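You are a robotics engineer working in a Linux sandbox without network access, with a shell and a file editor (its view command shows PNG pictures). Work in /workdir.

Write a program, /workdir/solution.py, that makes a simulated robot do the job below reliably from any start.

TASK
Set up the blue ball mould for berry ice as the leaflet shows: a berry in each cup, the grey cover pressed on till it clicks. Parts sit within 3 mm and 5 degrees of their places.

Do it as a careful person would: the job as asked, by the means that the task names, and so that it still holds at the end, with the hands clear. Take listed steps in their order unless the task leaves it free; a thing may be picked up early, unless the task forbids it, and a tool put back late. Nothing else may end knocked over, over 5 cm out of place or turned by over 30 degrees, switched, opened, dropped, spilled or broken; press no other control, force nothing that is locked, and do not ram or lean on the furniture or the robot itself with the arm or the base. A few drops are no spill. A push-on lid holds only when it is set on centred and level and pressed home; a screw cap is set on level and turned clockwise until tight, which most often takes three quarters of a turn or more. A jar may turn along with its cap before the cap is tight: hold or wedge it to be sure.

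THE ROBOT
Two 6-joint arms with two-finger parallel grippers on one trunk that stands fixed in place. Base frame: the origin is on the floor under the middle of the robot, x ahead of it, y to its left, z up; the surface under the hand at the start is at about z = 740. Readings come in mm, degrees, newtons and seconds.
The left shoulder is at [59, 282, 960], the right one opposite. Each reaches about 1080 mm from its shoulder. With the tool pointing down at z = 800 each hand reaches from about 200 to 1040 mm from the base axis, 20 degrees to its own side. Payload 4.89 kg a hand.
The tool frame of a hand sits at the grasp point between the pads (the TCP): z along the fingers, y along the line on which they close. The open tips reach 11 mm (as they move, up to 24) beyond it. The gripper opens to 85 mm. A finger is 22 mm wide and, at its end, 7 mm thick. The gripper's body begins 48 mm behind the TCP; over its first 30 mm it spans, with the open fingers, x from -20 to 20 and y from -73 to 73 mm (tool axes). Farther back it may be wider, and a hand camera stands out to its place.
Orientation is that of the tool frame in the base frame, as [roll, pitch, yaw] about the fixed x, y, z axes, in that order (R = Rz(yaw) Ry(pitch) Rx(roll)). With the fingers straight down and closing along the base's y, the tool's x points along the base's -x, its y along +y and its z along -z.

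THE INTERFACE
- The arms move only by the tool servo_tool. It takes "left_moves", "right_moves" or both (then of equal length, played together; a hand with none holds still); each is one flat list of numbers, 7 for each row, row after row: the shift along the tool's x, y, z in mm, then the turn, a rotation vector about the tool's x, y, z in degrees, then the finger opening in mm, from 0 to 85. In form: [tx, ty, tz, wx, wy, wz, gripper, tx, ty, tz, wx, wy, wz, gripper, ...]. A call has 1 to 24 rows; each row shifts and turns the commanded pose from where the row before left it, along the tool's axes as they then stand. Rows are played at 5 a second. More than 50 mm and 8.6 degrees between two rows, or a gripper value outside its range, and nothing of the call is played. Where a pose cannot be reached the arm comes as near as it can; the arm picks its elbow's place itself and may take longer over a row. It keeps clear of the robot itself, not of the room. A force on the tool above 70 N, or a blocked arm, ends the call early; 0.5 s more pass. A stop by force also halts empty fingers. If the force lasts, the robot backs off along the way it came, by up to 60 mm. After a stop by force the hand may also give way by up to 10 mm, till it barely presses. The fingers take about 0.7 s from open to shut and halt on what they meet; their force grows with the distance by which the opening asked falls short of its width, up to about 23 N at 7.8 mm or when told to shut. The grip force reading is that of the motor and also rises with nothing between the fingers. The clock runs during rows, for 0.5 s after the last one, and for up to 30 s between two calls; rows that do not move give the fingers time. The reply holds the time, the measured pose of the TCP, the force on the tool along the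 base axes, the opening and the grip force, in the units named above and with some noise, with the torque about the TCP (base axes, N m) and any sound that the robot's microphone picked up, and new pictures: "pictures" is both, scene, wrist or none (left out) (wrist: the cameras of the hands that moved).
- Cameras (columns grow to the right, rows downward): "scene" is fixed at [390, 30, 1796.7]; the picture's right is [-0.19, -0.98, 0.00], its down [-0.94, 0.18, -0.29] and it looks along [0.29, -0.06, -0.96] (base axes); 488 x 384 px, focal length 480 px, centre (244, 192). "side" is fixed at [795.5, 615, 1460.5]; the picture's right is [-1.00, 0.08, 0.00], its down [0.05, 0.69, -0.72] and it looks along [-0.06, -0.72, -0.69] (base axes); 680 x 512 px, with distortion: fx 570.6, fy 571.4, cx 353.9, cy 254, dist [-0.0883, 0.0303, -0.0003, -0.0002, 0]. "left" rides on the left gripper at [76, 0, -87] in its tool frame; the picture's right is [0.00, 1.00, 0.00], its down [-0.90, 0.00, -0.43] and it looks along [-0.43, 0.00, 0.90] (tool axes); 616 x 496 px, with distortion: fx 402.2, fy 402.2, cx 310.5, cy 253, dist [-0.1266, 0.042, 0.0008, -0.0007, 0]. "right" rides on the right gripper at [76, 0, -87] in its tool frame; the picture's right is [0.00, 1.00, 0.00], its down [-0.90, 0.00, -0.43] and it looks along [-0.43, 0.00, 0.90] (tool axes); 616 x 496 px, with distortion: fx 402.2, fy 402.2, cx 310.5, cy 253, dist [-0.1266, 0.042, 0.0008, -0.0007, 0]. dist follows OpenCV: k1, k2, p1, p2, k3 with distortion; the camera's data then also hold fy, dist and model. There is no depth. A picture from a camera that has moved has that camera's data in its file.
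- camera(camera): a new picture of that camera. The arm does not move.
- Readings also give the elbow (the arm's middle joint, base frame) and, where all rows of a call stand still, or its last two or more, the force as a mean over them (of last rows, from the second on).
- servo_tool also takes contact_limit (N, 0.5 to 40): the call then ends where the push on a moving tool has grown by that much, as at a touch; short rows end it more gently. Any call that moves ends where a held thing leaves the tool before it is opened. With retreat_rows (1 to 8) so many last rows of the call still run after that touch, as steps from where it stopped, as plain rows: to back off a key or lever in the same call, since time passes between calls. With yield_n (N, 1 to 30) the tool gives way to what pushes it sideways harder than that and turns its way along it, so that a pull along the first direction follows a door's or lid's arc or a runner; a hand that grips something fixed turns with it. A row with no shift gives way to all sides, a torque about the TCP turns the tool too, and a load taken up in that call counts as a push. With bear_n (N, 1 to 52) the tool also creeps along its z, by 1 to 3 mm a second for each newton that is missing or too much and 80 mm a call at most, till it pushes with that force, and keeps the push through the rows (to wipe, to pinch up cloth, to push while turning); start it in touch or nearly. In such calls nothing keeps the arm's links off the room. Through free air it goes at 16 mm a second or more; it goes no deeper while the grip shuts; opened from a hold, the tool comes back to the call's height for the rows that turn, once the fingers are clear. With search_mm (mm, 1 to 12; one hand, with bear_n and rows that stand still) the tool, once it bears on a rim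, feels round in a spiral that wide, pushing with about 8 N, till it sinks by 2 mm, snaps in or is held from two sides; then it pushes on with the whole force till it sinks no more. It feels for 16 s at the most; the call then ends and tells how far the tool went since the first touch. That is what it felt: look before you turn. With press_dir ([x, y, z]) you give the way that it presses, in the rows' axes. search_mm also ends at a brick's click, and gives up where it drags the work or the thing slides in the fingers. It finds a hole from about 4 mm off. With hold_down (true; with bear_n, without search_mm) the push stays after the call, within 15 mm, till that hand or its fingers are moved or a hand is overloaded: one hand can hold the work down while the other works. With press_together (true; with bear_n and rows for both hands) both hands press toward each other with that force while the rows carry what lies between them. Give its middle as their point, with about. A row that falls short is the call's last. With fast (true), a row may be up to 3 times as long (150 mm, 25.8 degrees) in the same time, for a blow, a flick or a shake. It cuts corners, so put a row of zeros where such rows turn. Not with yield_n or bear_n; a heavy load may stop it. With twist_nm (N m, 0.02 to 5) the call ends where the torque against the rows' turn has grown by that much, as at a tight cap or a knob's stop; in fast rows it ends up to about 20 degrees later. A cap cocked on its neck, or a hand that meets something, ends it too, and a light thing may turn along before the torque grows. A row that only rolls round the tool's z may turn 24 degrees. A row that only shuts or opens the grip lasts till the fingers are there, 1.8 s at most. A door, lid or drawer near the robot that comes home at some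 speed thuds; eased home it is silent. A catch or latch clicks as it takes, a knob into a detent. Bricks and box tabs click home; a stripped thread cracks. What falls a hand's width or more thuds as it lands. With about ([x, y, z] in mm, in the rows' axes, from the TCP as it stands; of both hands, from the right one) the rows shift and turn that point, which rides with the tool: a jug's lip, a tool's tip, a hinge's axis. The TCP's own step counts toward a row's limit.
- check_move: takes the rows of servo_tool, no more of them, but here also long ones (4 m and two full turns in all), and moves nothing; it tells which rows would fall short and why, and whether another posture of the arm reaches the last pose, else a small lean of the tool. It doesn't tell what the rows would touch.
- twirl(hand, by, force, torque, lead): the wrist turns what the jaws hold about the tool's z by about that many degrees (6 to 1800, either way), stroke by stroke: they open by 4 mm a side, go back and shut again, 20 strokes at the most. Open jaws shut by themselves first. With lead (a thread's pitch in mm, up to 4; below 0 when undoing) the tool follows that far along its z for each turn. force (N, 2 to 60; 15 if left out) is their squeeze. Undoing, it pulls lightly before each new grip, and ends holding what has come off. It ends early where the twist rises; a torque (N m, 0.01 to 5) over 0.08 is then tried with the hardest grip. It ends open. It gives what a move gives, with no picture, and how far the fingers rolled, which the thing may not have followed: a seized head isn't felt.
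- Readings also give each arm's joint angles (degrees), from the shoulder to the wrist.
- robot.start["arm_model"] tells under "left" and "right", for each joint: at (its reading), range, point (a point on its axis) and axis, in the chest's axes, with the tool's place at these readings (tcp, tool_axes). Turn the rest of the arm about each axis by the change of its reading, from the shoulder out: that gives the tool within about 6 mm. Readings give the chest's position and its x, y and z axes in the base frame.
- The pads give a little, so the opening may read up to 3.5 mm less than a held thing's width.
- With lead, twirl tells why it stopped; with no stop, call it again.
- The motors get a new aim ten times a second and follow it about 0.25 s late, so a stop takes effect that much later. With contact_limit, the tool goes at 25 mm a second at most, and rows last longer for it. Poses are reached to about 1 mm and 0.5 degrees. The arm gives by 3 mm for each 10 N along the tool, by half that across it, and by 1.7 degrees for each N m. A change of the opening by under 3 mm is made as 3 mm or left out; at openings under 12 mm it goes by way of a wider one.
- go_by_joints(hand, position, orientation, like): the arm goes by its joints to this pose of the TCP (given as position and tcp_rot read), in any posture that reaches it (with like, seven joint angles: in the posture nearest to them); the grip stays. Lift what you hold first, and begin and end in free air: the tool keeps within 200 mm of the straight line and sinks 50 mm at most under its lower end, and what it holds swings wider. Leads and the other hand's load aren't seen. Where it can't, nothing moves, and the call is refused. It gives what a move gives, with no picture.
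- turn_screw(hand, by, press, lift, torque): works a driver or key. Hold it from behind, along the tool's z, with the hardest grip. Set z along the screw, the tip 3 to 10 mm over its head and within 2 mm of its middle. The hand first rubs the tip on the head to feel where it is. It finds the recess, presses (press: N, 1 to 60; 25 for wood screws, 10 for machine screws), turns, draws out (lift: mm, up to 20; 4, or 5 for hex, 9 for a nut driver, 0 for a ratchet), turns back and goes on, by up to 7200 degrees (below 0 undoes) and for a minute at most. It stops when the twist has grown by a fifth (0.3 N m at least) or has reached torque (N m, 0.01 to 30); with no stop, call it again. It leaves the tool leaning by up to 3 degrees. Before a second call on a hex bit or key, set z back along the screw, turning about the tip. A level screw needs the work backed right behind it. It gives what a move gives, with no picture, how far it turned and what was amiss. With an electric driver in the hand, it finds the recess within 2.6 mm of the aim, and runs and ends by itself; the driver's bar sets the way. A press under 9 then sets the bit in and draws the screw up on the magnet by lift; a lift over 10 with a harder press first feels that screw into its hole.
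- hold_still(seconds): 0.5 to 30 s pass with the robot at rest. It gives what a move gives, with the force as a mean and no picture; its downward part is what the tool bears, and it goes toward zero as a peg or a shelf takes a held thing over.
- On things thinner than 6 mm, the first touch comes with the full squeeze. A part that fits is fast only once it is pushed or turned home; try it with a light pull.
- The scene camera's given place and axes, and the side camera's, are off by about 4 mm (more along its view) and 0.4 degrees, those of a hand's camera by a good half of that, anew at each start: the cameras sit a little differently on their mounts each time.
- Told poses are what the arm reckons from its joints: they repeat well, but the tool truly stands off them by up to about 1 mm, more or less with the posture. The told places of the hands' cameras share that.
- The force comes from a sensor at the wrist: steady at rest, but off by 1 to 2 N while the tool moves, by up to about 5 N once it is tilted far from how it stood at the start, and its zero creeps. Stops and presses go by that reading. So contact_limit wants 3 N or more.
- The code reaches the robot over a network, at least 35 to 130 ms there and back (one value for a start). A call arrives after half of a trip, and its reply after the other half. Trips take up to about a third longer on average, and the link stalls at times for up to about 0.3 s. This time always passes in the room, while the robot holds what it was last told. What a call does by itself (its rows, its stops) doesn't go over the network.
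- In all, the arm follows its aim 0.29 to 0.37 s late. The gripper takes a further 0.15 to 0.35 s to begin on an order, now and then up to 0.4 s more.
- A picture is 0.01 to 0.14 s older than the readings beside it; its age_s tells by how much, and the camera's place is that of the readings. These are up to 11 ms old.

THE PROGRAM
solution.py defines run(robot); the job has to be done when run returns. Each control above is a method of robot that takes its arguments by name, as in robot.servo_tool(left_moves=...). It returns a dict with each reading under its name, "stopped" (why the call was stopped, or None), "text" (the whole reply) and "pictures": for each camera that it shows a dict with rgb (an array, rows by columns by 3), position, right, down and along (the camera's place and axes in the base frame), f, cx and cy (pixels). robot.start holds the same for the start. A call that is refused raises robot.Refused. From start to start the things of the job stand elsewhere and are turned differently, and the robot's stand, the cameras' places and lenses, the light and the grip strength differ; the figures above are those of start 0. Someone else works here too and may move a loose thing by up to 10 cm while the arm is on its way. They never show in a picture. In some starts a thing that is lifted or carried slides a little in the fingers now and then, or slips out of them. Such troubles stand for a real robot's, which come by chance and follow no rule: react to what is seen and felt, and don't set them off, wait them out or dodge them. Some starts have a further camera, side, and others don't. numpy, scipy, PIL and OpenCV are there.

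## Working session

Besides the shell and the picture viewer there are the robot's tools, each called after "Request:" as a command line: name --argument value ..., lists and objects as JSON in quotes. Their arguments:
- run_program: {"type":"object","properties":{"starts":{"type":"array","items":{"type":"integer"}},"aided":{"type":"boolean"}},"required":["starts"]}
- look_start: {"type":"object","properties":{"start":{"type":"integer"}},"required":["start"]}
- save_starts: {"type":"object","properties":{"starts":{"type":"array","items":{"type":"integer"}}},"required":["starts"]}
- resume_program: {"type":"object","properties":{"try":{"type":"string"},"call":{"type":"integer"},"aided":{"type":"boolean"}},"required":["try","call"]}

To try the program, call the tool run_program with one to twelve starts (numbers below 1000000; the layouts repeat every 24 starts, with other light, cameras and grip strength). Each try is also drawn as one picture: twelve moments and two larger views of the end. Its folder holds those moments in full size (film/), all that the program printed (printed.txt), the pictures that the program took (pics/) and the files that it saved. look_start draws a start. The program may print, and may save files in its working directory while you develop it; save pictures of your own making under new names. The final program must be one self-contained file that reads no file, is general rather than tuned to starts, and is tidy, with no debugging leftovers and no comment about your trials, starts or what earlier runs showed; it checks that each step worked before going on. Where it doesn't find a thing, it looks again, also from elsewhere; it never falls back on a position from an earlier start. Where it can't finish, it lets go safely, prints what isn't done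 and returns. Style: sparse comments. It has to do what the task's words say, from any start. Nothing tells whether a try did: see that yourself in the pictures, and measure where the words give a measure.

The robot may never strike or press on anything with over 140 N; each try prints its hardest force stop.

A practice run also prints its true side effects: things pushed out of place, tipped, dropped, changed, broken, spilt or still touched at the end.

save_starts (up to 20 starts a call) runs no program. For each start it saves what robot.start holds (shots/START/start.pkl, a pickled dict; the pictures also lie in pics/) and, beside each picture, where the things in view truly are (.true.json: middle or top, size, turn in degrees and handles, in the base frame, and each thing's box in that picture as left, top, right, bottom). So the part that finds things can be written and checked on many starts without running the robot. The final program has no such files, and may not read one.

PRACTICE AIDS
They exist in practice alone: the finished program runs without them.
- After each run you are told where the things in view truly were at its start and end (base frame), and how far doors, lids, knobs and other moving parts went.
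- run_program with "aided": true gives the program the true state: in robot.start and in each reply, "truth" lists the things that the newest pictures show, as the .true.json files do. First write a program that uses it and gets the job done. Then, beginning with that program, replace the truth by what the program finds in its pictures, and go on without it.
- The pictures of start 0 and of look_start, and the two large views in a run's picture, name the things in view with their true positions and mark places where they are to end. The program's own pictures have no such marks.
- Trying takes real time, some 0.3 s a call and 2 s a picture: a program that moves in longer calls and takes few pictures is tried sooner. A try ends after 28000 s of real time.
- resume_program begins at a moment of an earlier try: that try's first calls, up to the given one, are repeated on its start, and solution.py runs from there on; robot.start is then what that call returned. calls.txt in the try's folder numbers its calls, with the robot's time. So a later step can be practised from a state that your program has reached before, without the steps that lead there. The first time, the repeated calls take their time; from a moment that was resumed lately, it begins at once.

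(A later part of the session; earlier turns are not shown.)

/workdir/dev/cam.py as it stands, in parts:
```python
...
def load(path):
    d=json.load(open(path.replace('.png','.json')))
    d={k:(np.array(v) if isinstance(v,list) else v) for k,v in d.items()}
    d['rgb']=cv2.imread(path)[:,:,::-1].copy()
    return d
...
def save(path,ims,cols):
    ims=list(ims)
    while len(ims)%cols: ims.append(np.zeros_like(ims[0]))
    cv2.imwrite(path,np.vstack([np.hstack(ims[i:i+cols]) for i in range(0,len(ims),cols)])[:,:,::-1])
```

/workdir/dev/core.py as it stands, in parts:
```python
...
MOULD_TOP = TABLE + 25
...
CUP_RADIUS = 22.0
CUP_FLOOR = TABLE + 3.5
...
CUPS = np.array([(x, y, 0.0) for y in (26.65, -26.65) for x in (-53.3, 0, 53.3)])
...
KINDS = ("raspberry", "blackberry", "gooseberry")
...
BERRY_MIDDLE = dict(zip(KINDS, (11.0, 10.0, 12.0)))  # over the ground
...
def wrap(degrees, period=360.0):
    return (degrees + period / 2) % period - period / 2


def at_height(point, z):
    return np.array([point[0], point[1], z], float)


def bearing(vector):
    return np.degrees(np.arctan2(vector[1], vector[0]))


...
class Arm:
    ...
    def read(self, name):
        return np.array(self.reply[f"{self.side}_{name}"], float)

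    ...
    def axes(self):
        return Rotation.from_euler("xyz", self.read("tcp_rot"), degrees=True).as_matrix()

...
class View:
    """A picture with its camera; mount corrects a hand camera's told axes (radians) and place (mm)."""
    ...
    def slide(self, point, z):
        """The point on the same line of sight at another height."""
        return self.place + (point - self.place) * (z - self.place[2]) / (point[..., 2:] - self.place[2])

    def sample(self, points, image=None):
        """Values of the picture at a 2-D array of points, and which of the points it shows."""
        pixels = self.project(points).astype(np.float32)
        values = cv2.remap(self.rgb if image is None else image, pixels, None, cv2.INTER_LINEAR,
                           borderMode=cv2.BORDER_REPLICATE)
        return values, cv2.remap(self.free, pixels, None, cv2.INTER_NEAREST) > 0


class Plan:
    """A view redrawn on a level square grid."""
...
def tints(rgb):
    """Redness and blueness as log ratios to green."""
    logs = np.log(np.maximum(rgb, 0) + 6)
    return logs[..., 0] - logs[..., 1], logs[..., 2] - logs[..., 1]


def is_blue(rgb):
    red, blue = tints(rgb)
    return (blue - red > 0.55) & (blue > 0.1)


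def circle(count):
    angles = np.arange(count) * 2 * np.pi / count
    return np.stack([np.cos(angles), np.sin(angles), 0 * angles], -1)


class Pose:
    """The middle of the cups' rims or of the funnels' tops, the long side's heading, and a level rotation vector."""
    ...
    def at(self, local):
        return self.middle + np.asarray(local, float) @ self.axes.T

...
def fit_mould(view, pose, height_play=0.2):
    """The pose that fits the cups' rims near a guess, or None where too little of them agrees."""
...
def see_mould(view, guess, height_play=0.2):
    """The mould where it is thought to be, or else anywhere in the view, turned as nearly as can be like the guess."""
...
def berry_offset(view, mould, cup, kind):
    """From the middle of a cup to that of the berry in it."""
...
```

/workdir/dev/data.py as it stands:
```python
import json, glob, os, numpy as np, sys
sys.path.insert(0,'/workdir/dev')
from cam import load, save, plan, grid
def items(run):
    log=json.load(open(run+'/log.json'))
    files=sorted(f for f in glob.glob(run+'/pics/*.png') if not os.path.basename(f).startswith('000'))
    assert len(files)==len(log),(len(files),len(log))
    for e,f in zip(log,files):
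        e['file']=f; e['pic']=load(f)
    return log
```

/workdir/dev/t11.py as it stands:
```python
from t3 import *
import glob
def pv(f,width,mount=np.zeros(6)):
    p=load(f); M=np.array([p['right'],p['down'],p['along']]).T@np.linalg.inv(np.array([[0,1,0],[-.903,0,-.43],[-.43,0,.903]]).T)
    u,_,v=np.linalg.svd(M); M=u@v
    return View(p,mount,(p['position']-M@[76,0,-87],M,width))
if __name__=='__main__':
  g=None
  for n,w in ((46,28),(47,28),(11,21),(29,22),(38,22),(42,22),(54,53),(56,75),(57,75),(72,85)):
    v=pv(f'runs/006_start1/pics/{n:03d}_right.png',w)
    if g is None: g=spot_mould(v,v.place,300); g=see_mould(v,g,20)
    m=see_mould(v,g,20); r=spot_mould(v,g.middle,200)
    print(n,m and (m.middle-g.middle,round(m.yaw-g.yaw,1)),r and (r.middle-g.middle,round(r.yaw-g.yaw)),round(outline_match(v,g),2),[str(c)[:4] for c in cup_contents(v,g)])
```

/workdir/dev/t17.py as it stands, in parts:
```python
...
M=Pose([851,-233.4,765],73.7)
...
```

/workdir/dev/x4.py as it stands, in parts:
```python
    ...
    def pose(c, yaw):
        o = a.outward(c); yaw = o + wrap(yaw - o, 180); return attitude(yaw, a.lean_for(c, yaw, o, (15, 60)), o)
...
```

```bash
cd /workdir && grep -h INSPECT runs/018_start{0,2,3}/log.txt | cut -c1-200 | awk '{print $1, $(NF-7),$(NF-6),$(NF-5),$(NF-4),$(NF-3),$(NF-2),$(NF-1),$NF}' >/dev/null; grep -c pinch_in runs/018_start{0,2,3}/log.txt; grep -h -B0 "pinch_in\|INSPECT" runs/018_start0/log.txt | cut -c1-220; cat > dev/t18.py <<'E'
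from t3 import *
import pickle
def axis(v,M,cup,off,mode):
    rim=M.at(CUPS[cup]); berry=at_height(rim+off,753.5)
    sight=(berry-v.place)/np.linalg.norm(berry-v.place)
    frame=np.linalg.qr((v.axes[:2]-np.outer(v.axes[:2]@sight,sight)).T)[0].T
    grid=np.stack(np.meshgrid(*[np.arange(-15,15.1,0.3)]*2),-1); reach=np.linalg.norm(grid,axis=-1)
    raw=v.sample(berry+grid@frame)[0]; rgb=cv2.GaussianBlur(raw,None,3); red,blue=tints(rgb)
    if mode==0: w=(red>0.0)
    elif mode==1: w=(blue-red<0.35)
    elif mode==2:
        d=rgb[...,0]-rgb[...,1]; w=np.clip(d/np.percentile(d[reach<8],50),0,0.3)
    elif mode==3:
        d=red-blue; w=d>0.5*(np.median(d[reach<7])+np.median(d[(reach>13)&(reach<15)]))
    elif mode==4:
        d=rgb[...,0]-0.6*rgb[...,2]; w=d>0
    w=w*(reach<14.5)+1e-9
    val,vec=np.linalg.eigh(np.cov(grid.reshape(-1,2).T,aweights=w.ravel()))
    al=vec[:,1]@frame; return bearing(al-sight*al[2]/sight[2])
for r in ('014_start1','014_start8','015_start1','015_start6'):
    D=pickle.load(open(f'runs/{r}/cups.pkl','rb')); E=[]
    for pic,mount,hand,mid,yaw,cup,kind,off,t in D:
        if kind!='blackberry' or t['centre'][2]>757 or np.linalg.norm(off)>10: continue
        v=View(pic,mount,hand); M=Pose(mid,yaw); o=berry_offset(v,M,cup,kind)
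        E.append([cup,t['tilt']]+[wrap(axis(v,M,cup,o,m)-t['yaw']-90,180) for m in range(5)])
    E=np.array(E); print(r); print(E[::3].round().astype(int).T)
E
python dev/t18.py
```

```text
runs/018_start0/log.txt:3
runs/018_start2/log.txt:1
runs/018_start3/log.txt:0
 15   30.4 INSPECT
--
 31   55.9 INSPECT | 0r [-2.5  0.4] T[-2.5 -0.5]t0
--
 40   67.1 pinch_in_cup(,0) -> True
--
 47   75.8 INSPECT | 0r [0.1 1.1] T[0.5 0.5]t0
--
 63  102.4 INSPECT | 0r [0.2 1.1] T[0.5 0.5]t0 | 5r [0.6 1.9] T[-0.5  1.5]t0
--
 79  126.6 INSPECT | 0r [-0.   1.2] T[0.5 0.5]t0 | 1b [3.3 2.2] T[2.9 1.7]t83 | 5r [0.6 1.7] T[0.5 1.5]t0
--
 88  138.6 pinch_in_cup(,1) -> True
--
 95  147.3 INSPECT | 0r [-0.2  1.3] T[ 0.5 -0.5]t0 | 1b [-0.2  1.3] T[-0.1 -0.3]t83 | 5r [0.7 1.7] T[0.5 1.5]t0
--
111  174.3 INSPECT | 0r [-0.1  1.3] T[0.5 1.6]t0 | 1b [-0.   1.3] T[0.3 0.9]t83 | 4b [-1.2  1.2] T[-1.3  1.1]t83 | 5r [0.8 1.6] T[0.5 1.4]t0
--
127  197.4 INSPECT | 0r [-0.1  1.3] T[ 0.5 -0.4]t0 | 1b [0.3 1. ] T[ 0.3 -0.1]t83 | 2g [-0.6  2.3] T[-0.8  0.3]t0 | 4b [-0.8  1.3] T[-0.3  0.1]t83 | 5r [0.6 1.5] T[0.5 0.4]t0
--
136  210.1 pinch_in_cup(,2) -> True
--
143  220.3 INSPECT | 0r [-0.2  1.2] T[0.5 0.6]t0 | 1b [0.4 0.8] T[0.3 0.9]t83 | 2g [-0.3  0.4] T[-0.8  0.3]t0 | 4b [-0.9  1.1] T[-0.3  1.1]t83 | 5r [0.7 1.6] T[0.5 1.4]t0
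--
159  244.3 INSPECT | 0r [-0.2  1.1] T[0.5 0.6]t0 | 1b [0.4 0.6] T[ 0.3 -0.1]t83 | 2g [-0.2  0.6] T[-0.8 -0.7]t0 | 3g [-0.3  1.5] T[-0.2  0.7]t0 | 4b [-0.9  1.1] T[-0.3  0.1]t83 | 5r [0.7 1.4] T[0.5 0.4]t0
014_start1
[[  1   1   1   1   1   4   4   4   4   4]
 [ 99  82  82  99  99  99  99  82  99  99]
 [  4   0  10   0   4 -13 -22 -36 -28 -21]
 [  6   6   8   6   7 -25 -23 -26 -29 -26]
 [ -1   3   8   0   4 -10 -13 -27 -19 -12]
 [  0   2   6   3   6 -34 -44 -36 -29 -37]
 [ 14   4  13   5   9 -21 -16 -19 -20 -21]]
014_start8
[[ 1  1  1  1  1]
 [99 99 99 99 99]
 [ 3  0  3  4  5]
 [ 1  4  0  7  0]
 [ 4  2  6  8  8]
 [-3 -2 -4  0  5]
 [ 0  1 -1  4  0]]
015_start1
[[  1   1   1   1   1   4   4   4]
 [ 99  99  99  99  99  99  99  99]
 [  6 -24 -13  -6  -7 -19  -1  12]
 [  8 -22  -7  -3  -3 -33 -23 -11]
 [  3 -22 -10  -7 -11 -16   2   6]
 [  6  -6   0   1   0 -35 -43 -48]
 [ 12 -12   3  -1  -5 -28 -13 -10]]
015_start6
[[ 1  1  1  1  1]
 [99 99 99 99 99]
 [52 42 51 42 44]
 [65 70 64 67 65]
 [25 24 24 20 19]
 [60 59 62 58 59]
 [24 37 35 51 40]]awk: cmd. line:1: (FILENAME=- FNR=1) fatal: attempt to access field -4
```

```bash
cd /workdir && cat > dev/t19.py <<'E'
from t11 import *
import pickle,re,os
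def dataset():
    out=[]
    for r in ('014_start1','014_start8','015_start1','015_start6'):
        for pic,mount,hand,mid,yaw,cup,kind,off,t in pickle.load(open(f'runs/{r}/cups.pkl','rb'))[::2]:
            if t['centre'][2]>757 or np.linalg.norm(off)>10: continue
            out.append((r[4:],View(pic,mount,hand),Pose(mid,yaw),cup,kind,off[:2]))
    for r in sorted(glob.glob('runs/01[89]_start*'))+sys.argv[1:]:
        L=open(r+'/log.txt').read().split('\n'); pics=sorted(f for f in glob.glob(r+'/pics/*right.png') if '/000' not in f); k=-1; M=None
        for l in L:
            if l[11:].lstrip().startswith('. r') and ' pic' in l: k+=1
            if 'cup_contents' in l: m=re.search(r'P\(\[(.*?)\],(.*?),',l); M=Pose([float(x) for x in m[1].split()],float(m[2]))
            if 'INSPECT |' in l:
                v=pv(pics[k],85); P=see_mould(v,M,20)
                if P is None: continue
                for c,kk,t in re.findall(r'(\d)(\w) \[.*?\] T\[(.*?)\]',l):
                    out.append((r[9:],v,P,int(c),{x[0]:x for x in KINDS}[kk],np.array([float(x) for x in t.split()])))
    return out
def offs(view,mould,cup,kind):
    rim = mould.at(CUPS[cup])
    plan = Plan(view, at_height(rim, CUP_FLOOR + BERRY_MIDDLE[kind]), CUP_RADIUS, 0.5)
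    red, green, blue = np.moveaxis(cv2.GaussianBlur(plan.rgb, None, 2), -1, 0)
    inside = np.linalg.norm(view.slide(plan.points, MOULD_TOP) - rim, axis=-1) < CUP_RADIUS
    R=[]
    base=green-blue if kind=='gooseberry' else red-green
    for colour,clip in ((base,0.6),(base,0.9),(red-0.5*blue,0.5),(red-0.5*blue,0.8),(red-0.65*blue,0.5),(red-0.65*blue,0.8)):
        weight = near = np.clip(colour / max(np.percentile(colour[inside], 88), 1), 1e-6, clip) * inside
        for _ in range(5):
            middle = np.average(plan.points, axis=(0, 1), weights=near)
            near = weight * (np.linalg.norm(plan.points - middle, axis=-1) < 13)
        R.append((middle-rim)[:2])
    return np.array(R)
E={}
for r,v,M,cup,kind,t in dataset(): E.setdefault((kind[0],r),[]).append(offs(v,M,cup,kind)-t)
np.set_printoptions(precision=1)
for k in sorted(E): e=np.array(E[k]); print(k,len(e),' '.join(f'{x:5.1f},{y:4.1f}' for x,y in e.mean(0)),'| sd',e.std(0).mean(1))
E
python dev/t19.py
```

```text
('b', 'start0') 61   0.0, 0.6   0.3, 0.6  -0.6, 0.8  -0.5, 0.9  -0.8, 1.0  -0.7, 1.0 | sd [0.6 0.6 0.6 0.6 0.6 0.6]
('b', 'start1') 46  -0.2, 0.6  -0.0, 0.7  -0.5, 0.7  -0.4, 0.7  -0.7, 0.7  -0.6, 0.8 | sd [0.4 0.4 0.4 0.4 0.4 0.4]
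('b', 'start2') 60  -0.2, 0.8   0.0, 0.8  -0.6, 0.9  -0.6, 0.9  -0.7, 1.1  -0.6, 1.1 | sd [0.8 0.9 0.8 0.8 0.9 0.9]
('b', 'start3') 7  -0.9, 0.6  -0.7, 0.6  -1.1, 0.7  -1.0, 0.7  -1.3, 0.8  -1.2, 0.8 | sd [0.2 0.2 0.2 0.2 0.2 0.2]
('b', 'start6') 7  -0.1, 0.8   0.1, 0.9  -0.2, 1.1  -0.1, 1.2  -0.3, 1.2  -0.2, 1.3 | sd [0.3 0.3 0.4 0.4 0.4 0.4]
('b', 'start8') 8  -0.0, 0.6   0.0, 0.8  -0.4, 0.6  -0.4, 0.7  -0.5, 1.5  -0.5, 1.6 | sd [0.2 0.2 0.2 0.2 0.4 0.4]
('g', 'start0') 4   0.1, 0.6   0.2, 0.8   0.3, 0.9   0.5, 1.0   0.2, 0.9   0.4, 1.0 | sd [0.5 0.5 0.5 0.5 0.5 0.5]
('g', 'start1') 5  -0.6, 0.9  -0.5, 1.1  -0.4, 1.2  -0.4, 1.4  -0.5, 1.2  -0.5, 1.4 | sd [0.4 0.4 0.4 0.4 0.4 0.4]
('g', 'start2') 5   0.5, 0.4   0.6, 0.5   0.6, 0.4   0.8, 0.5   0.6, 0.5   0.7, 0.5 | sd [1.6 1.7 1.7 1.9 1.7 1.8]
('g', 'start3') 3  -0.4, 0.5  -0.2, 0.6  -0.1, 0.7   0.1, 0.8  -0.2, 0.7  -0.0, 0.8 | sd [0.  0.1 0.1 0.1 0.  0.1]
('g', 'start6') 2   1.0, 0.2   1.1, 0.2   1.3, 0.0   1.5, 0.0   1.2, 0.1   1.4, 0.1 | sd [0.3 0.3 0.3 0.3 0.3 0.3]
('g', 'start8') 4   0.5, 0.8   0.8, 1.0   0.7, 1.0   1.0, 1.2   0.6, 1.0   0.9, 1.2 | sd [0.4 0.4 0.4 0.4 0.4 0.4]
('r', 'start0') 16   0.0, 0.6   0.1, 0.7   0.0, 0.6   0.1, 0.7  -0.1, 0.7   0.0, 0.7 | sd [0.6 0.5 0.6 0.5 0.6 0.5]
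('r', 'start1') 29  -0.4, 0.6  -0.3, 0.7  -0.4, 0.6  -0.3, 0.7  -0.5, 0.6  -0.4, 0.7 | sd [0.5 0.4 0.5 0.4 0.5 0.4]
('r', 'start2') 15  -0.1, 0.7   0.0, 0.7  -0.1, 0.7  -0.0, 0.7  -0.2, 0.7  -0.1, 0.8 | sd [1.5 1.6 1.5 1.6 1.5 1.6]
('r', 'start3') 11  -0.0, 0.8   0.1, 0.9   0.0, 0.8   0.1, 0.9  -0.1, 0.8   0.0, 0.9 | sd [0.4 0.5 0.4 0.5 0.4 0.5]
('r', 'start6') 2   0.3, 0.8   0.4, 1.0   0.3, 0.8   0.5, 0.9   0.2, 0.8   0.4, 0.9 | sd [0.2 0.2 0.2 0.2 0.2 0.2]
('r', 'start8') 3  -0.7, 1.0  -0.7, 1.1  -0.7, 1.0  -0.7, 1.2  -0.7, 1.0  -0.7, 1.1 | sd [0.2 0.2 0.2 0.2 0.2 0.2]
```

```bash
cd /workdir && cat > dev/t20.py <<'E'
from t11 import *
import pickle,core
def mk(ch,win,log):
  def rim_points(view, pose, play):
    radii = CUP_RADIUS + np.arange(-play - 1, play + 1.01, 0.25)
    rays = np.tile(circle(36), (len(CUPS), 1)); cup = np.repeat(np.arange(len(CUPS)), 36)
    rgb, seen = view.sample(pose.at(CUPS[cup, None] + rays[:, None] * radii[:, None]))
    level = cv2.GaussianBlur(rgb[..., ch], (9, 1), 1.5); l2=level**log
    rise = (l2[:, win:] - l2[:, :-win]) * is_blue(rgb)[:, win:]
    rows, peak = np.arange(len(rise)), rise.argmax(1)
    good = seen.all(1) & (level[rows,peak+win]-level[rows,peak] > (0.12 * level[rows, peak + win] + 3)*win/8)
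    near_peak = np.abs(np.arange(rise.shape[1]) - peak[:, None]) < 6
    weight = np.maximum(rise - 0.6 * rise[rows, peak, None], 0) * near_peak
    radius = (weight * radii[win//2:-win//2]).sum(1) / (weight.sum(1) + 1e-9)
    mk.last=(radius.reshape(6,36),good.reshape(6,36))
    return pose.at(CUPS[cup] + rays * radius[:, None])[good], cup[good]
  return rim_points
for r in ('014_start1','014_start8','015_start6'):
    pic,mount,hand,mid,yaw,cup,kind,off,t=pickle.load(open(f'runs/{r}/cups.pkl','rb'))[0]
    v=View(pic,mount,hand); M=Pose(mid,yaw); s=r
    for ch,win,log in ((2,8,1),(1,8,1),(0,8,1),(2,4,1),(2,8,2.2),(2,4,2.2)):
        core.rim_points=mk(ch,win,log); P=core.fit_mould(v,M); s+=f' {P and (P.middle-mid)[:2]}'
    print(s); core.rim_points=mk(2,8,1); core.fit_mould(v,M); R,G=mk.last
    print('  ',[(int((yaw+i*10)%360),round(float(R[:,i].mean()),1),int(G[:,i].sum())) for i in range(0,36,3)])
p=Plan(v,M.middle,90,0.2); save('v/a.png',[np.clip(p.rgb,0,255).astype(np.uint8)],1)
E
python dev/t20.py
```

```text
014_start1 [0.02 0.  ] [0.02 0.01] [-0.04  0.05] [0.03 0.  ] [-0.4   0.09] [-0.4   0.09]
   [(73, 22.0, 6), (103, 22.0, 6), (133, 22.0, 6), (163, 21.9, 6), (193, 21.9, 6), (223, 22.0, 6), (253, 22.0, 6), (283, 21.9, 6), (313, 21.9, 6), (343, 21.9, 6), (13, 21.9, 6), (43, 21.9, 6)]
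014_start8 [0.02 0.01] [0.02 0.01] [-0.01  0.01] [0.01 0.01] [-0.27  0.02] [-0.28  0.02]
   [(339, 22.0, 6), (9, 22.1, 6), (39, 22.0, 6), (69, 22.1, 6), (99, 22.0, 6), (129, 22.0, 6), (159, 22.0, 6), (189, 22.0, 6), (219, 22.1, 6), (249, 22.1, 6), (279, 22.1, 6), (309, 22.0, 6)]
015_start6 [0.05 0.01] [0.05 0.01] [0.01 0.03] [0.05 0.01] [-0.32  0.06] [-0.32  0.06]
   [(282, 22.0, 6), (312, 21.9, 6), (342, 22.0, 6), (12, 22.0, 6), (42, 22.0, 6), (72, 22.0, 6), (102, 22.0, 6), (132, 22.0, 6), (162, 22.0, 6), (192, 21.9, 6), (222, 22.0, 6), (252, 22.0, 6)]
```

View /workdir/v/a.png

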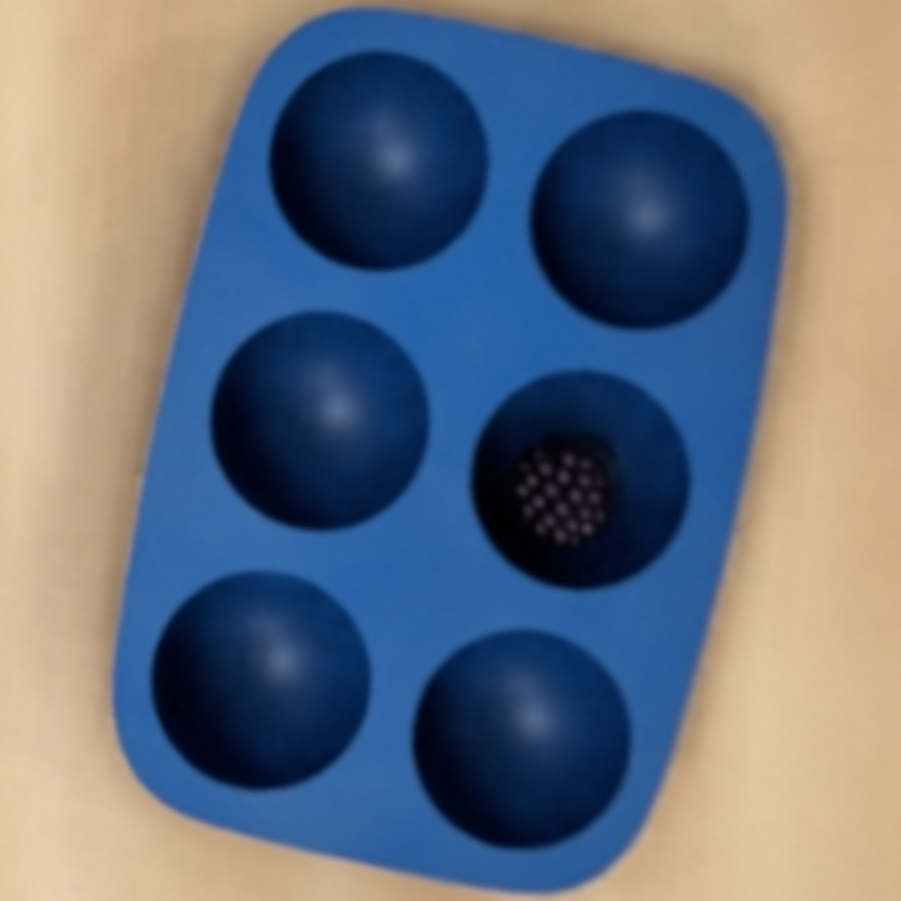

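```bash
cd /workdir/dev; cat mk.sh; wc -l *.py; cat head.py base.py
```

```text
cd /workdir/dev
cat head.py base.py vis.py vis2.py vis3.py job.py > core.py
if [ "$1" = final ]; then cp core.py ../solution.py; elif [ "$1" = dbg ]; then cat core.py $2 debug.py > ../solution.py; fi
   172 base.py
    31 cam.py
    13 const.py
  1101 core.py
    10 data.py
    80 debug.py
    46 head.py
   508 job.py
   368 job_old.py
    48 lib0.py
    13 mont.py
    19 sheet.py
    13 sheet2.py
     5 t1.py
    18 t10.py
    13 t11.py
    18 t12.py
    18 t13.py
    31 t14.py
    29 t15.py
    15 t16.py
    19 t17.py
    26 t18.py
    37 t19.py
    40 t2.py
    25 t20.py
    30 t3.py
    12 t4.py
    23 t5.py
    27 t6.py
     9 t7.py
    35 t8.py
    30 t9.py
   207 vis.py
   110 vis2.py
    58 vis3.py
    18 x1.py
    36 x2.py
    25 x3.py
    43 x4.py
    43 x5.py
    30 x6.py
    26 x7.py
  3478 total
"""Puts a berry into each cup of the ball mould, as its leaflet shows, and clicks the cover on."""
import itertools

import cv2
import numpy as np
from scipy.optimize import least_squares, minimize
from scipy.spatial.transform import Rotation

UP = np.array([0.0, 0.0, 1.0])
TOOL_DOWN = np.diag([-1.0, 1.0, -1.0])
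MOUNT_SPREAD = np.array([0.004, 0.004, 0.004, 1.5, 1.5, 4.0])
WIDE_OPEN = 85.0
FAR, NEAR = 220.0, 80.0  # from the TCP to what the hand looks at
TOUCH = 4.0

TABLE = 740.0
BOARD = TABLE + 8
MOULD_TOP = TABLE + 25
WORK_AREA = (480.0, 1110.0)
MIDDLE = np.array([800.0, -150.0, BOARD])
BETWEEN_ARMS = np.array([740.0, 40.0, BOARD])
SWEEP = [np.array([x, y, BOARD]) for x in (820, 620, 980) for y in (-600, -350, -100, 150, 400)]

MOULD_HALF = (84.5, 59.0)
CUP_RADIUS = 22.0
CUP_FLOOR = TABLE + 3.5
CUP_DROP = 10.0  # of a berry's middle under the rim
CUPS = np.array([(x, y, 0.0) for y in (26.65, -26.65) for x in (-53.3, 0, 53.3)])

# The leaflet: the order of its steps, and what goes into each cup.
KINDS = ("raspberry", "blackberry", "gooseberry")
RECIPE = KINDS + KINDS[::-1]

BERRY_RADIUS = 11.0
BERRY_MIDDLE = dict(zip(KINDS, (11.0, 10.0, 12.0)))  # over the ground
BERRY_WIDTH = dict(zip(KINDS, (21.0, 20.0, 22.0)))
HIGH_GRIP = dict(zip(KINDS, (2.0, 0.0, 2.0)))  # of the fingertips under the middle, to fit into a cup
BERRY_OPEN, BERRY_SHUT = 36.0, 12.0
NUDGE_SWINGS = (0, 0, 25, -25, 50, -50, 90, 0)

COVER_RINGS = ((22.4, -32.5), (10.5, 0.0), (7.6, -12.0))  # radius and height of dome foot, funnel top, funnel neck
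COVER_HEIGHT = 39.0
COVER_SEATED = MOULD_TOP + 36.5
FUNNEL_SPAN = 75.0
COVER_GRIP = 69.0  # it is soft
PRESS_OPENING = 30.0


class Failed(Exception):
    """A step that can't be finished."""


def turn(degrees):
    return Rotation.from_rotvec([0, 0, degrees], degrees=True).as_matrix()


def heading(degrees):
    return turn(degrees)[:, 0]


def wrap(degrees, period=360.0):
    return (degrees + period / 2) % period - period / 2


def at_height(point, z):
    return np.array([point[0], point[1], z], float)


def bearing(vector):
    return np.degrees(np.arctan2(vector[1], vector[0]))


def apart(a, b):
    return float(np.hypot(a[0] - b[0], a[1] - b[1]))


def attitude(yaw, lean=0.0, toward=0.0):
    """Tool axes: fingers down, camera behind as seen along yaw, the tips leant toward a heading."""
    return Rotation.from_rotvec(lean * heading(toward - 90), degrees=True).as_matrix() @ turn(yaw) @ TOOL_DOWN


def split_attitude(axes):
    """Yaw, and the lean as a level rotation vector, in degrees."""
    normal = np.cross(-UP, axes[:, 2])
    size = np.linalg.norm(normal)
    lean = normal / max(size, 1e-9) * np.degrees(np.arctan2(size, -axes[2, 2]))
    upright = Rotation.from_rotvec(-lean, degrees=True).as_matrix() @ axes
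    return bearing(-upright[:, 0]), lean


def tip_reach(opening):
    """How far the fingertips stand beyond the TCP."""
    return 11 + 0.93 * (np.sqrt(57.15 ** 2 - (opening / 2 - 5) ** 2) - 43.1)


class Arm:
    def __init__(self, robot, side):
        self.robot, self.side = robot, side
        self.reply = robot.start
        self.opening = WIDE_OPEN
        self.mount = np.zeros(6)
        model = robot.start["arm_model"][side]
        points, axes = np.array(model["point"]), np.array(model["axis"])
        flat = points - np.outer(points @ axes[1], axes[1])
        wrist = points[6] + axes[6] * ((points[5] - points[6]) @ axes[6])
        self.root = points[0] + robot.start["chest position"]
        self.span = np.linalg.norm(flat[3] - flat[1]) + np.linalg.norm(flat[4] - flat[3])
        self.link = np.linalg.norm(wrist - points[5])
        self.tool = np.linalg.norm(wrist - model["tcp"])
        self.offset = (wrist - points[0]) @ axes[1]
        self.home = np.array([430.0, np.sign(self.root[1]) * 500, 1000.0])

    def read(self, name):
        return np.array(self.reply[f"{self.side}_{name}"], float)

    @property
    def position(self):
        return self.read("position")

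    @property
    def axes(self):
        return Rotation.from_euler("xyz", self.read("tcp_rot"), degrees=True).as_matrix()

    @property
    def width(self):
        return float(self.read("grip_width"))

    def outward(self, point):
        d = point[:2] - self.root[:2]
        return bearing(d) - np.degrees(np.arcsin(self.offset / np.linalg.norm(d)))

    def reaches(self, position, axes):
        wrist = position - self.tool * axes[:, 2]
        across = heading(self.outward(wrist) + 90)
        forward = np.cross(axes[:, 2], across)
        arm = wrist - self.link * forward / np.linalg.norm(forward) - self.root - self.offset * across
        return np.linalg.norm(arm) < self.span - 9

    def rows(self, waypoints, step):
        """Rows from the present pose through (position, axes) waypoints; yaw never goes round the back."""
        position, axes, rows = self.position, self.axes, []
        for goal, goal_axes in waypoints:
            (yaw0, lean0), (yaw1, lean1) = split_attitude(axes), split_attitude(goal_axes)
            swing = np.hypot(yaw1 - yaw0, np.linalg.norm(lean1 - lean0))
            count = max(1, int(np.ceil(max(np.linalg.norm(goal - position) / step, swing / 7.5))))
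            shift = (goal - position) / count
            for part in np.arange(1, count + 1) / count:
                lean = Rotation.from_rotvec(lean0 + part * (lean1 - lean0), degrees=True).as_matrix()
                after = lean @ turn(yaw0 + part * (yaw1 - yaw0)) @ TOOL_DOWN
                spin = Rotation.from_matrix(axes.T @ after).as_rotvec(degrees=True)
                rows.append([*(axes.T @ shift), *spin, self.opening])
                axes = after
            position = goal
        return rows

    def still(self, count):
        return [[0.0] * 6 + [self.opening]] * count

    def play(self, rows, **options):
        """Returns why the arm stopped early, if it did."""
        for first in range(0, len(rows), 24):
            moves = [float(value) for row in rows[first:first + 24] for value in row]
            self.reply = self.robot.servo_tool(**{f"{self.side}_moves": moves}, **options)
            if self.reply["stopped"]:
                return self.reply["stopped"]
        return None

    def go(self, position, axes=None, via=(), within=10.0):
        axes = self.axes if axes is None else axes
        stopped = self.play(self.rows([*via, (position, axes)], 40))
        if not stopped and np.linalg.norm(self.position - position) > within:
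            stopped = self.play(self.rows([(position, axes)], 40))
        return stopped

    def feel(self, position):
        """Goes gently until it touches something, and returns the way that is left."""
        self.play(self.rows([(position, self.axes)], 4), contact_limit=TOUCH)
        return np.linalg.norm(position - self.position)

    def back_off(self, distance):
        return self.go(self.position - distance * self.axes[:, 2])

    def set_opening(self, opening):
        self.opening = opening
        self.play(self.still(3))

    def holds_berry(self):
        return self.opening == BERRY_SHUT and 15 < self.width < 30

    def park(self):
        if np.linalg.norm(self.position - self.home) > 10:
            self.back_off(np.clip(880 - self.position[2], 0, 100))
            self.go(self.home, attitude(0))

    def lean_for(self, point, yaw, toward, backs):
        """The least lean with which the fingers can point at a point from these distances."""
        for lean in range(0, 52, 3):
            axes = attitude(yaw, lean, toward)
            if all(self.reaches(point - back * axes[:, 2], axes) for back in backs):
                return lean
        return np.inf

    def look(self):
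        self.play(self.still(1), pictures="wrist")
        return View(self.reply["pictures"][self.side], self.mount, (self.position, self.axes, self.width))

    def look_at(self, point, back, swing=0.0):
        outward = self.outward(point)
        lean = self.lean_for(point, outward + swing, outward, [back])
        if lean == np.inf:
            return None
        axes = attitude(outward + swing, lean, outward)
        if self.position[2] < 815:
            self.back_off(830 - self.position[2])
        if not self.holds_berry():
            self.opening = WIDE_OPEN
        self.go(point - back * axes[:, 2], axes)
        return self.look()
```

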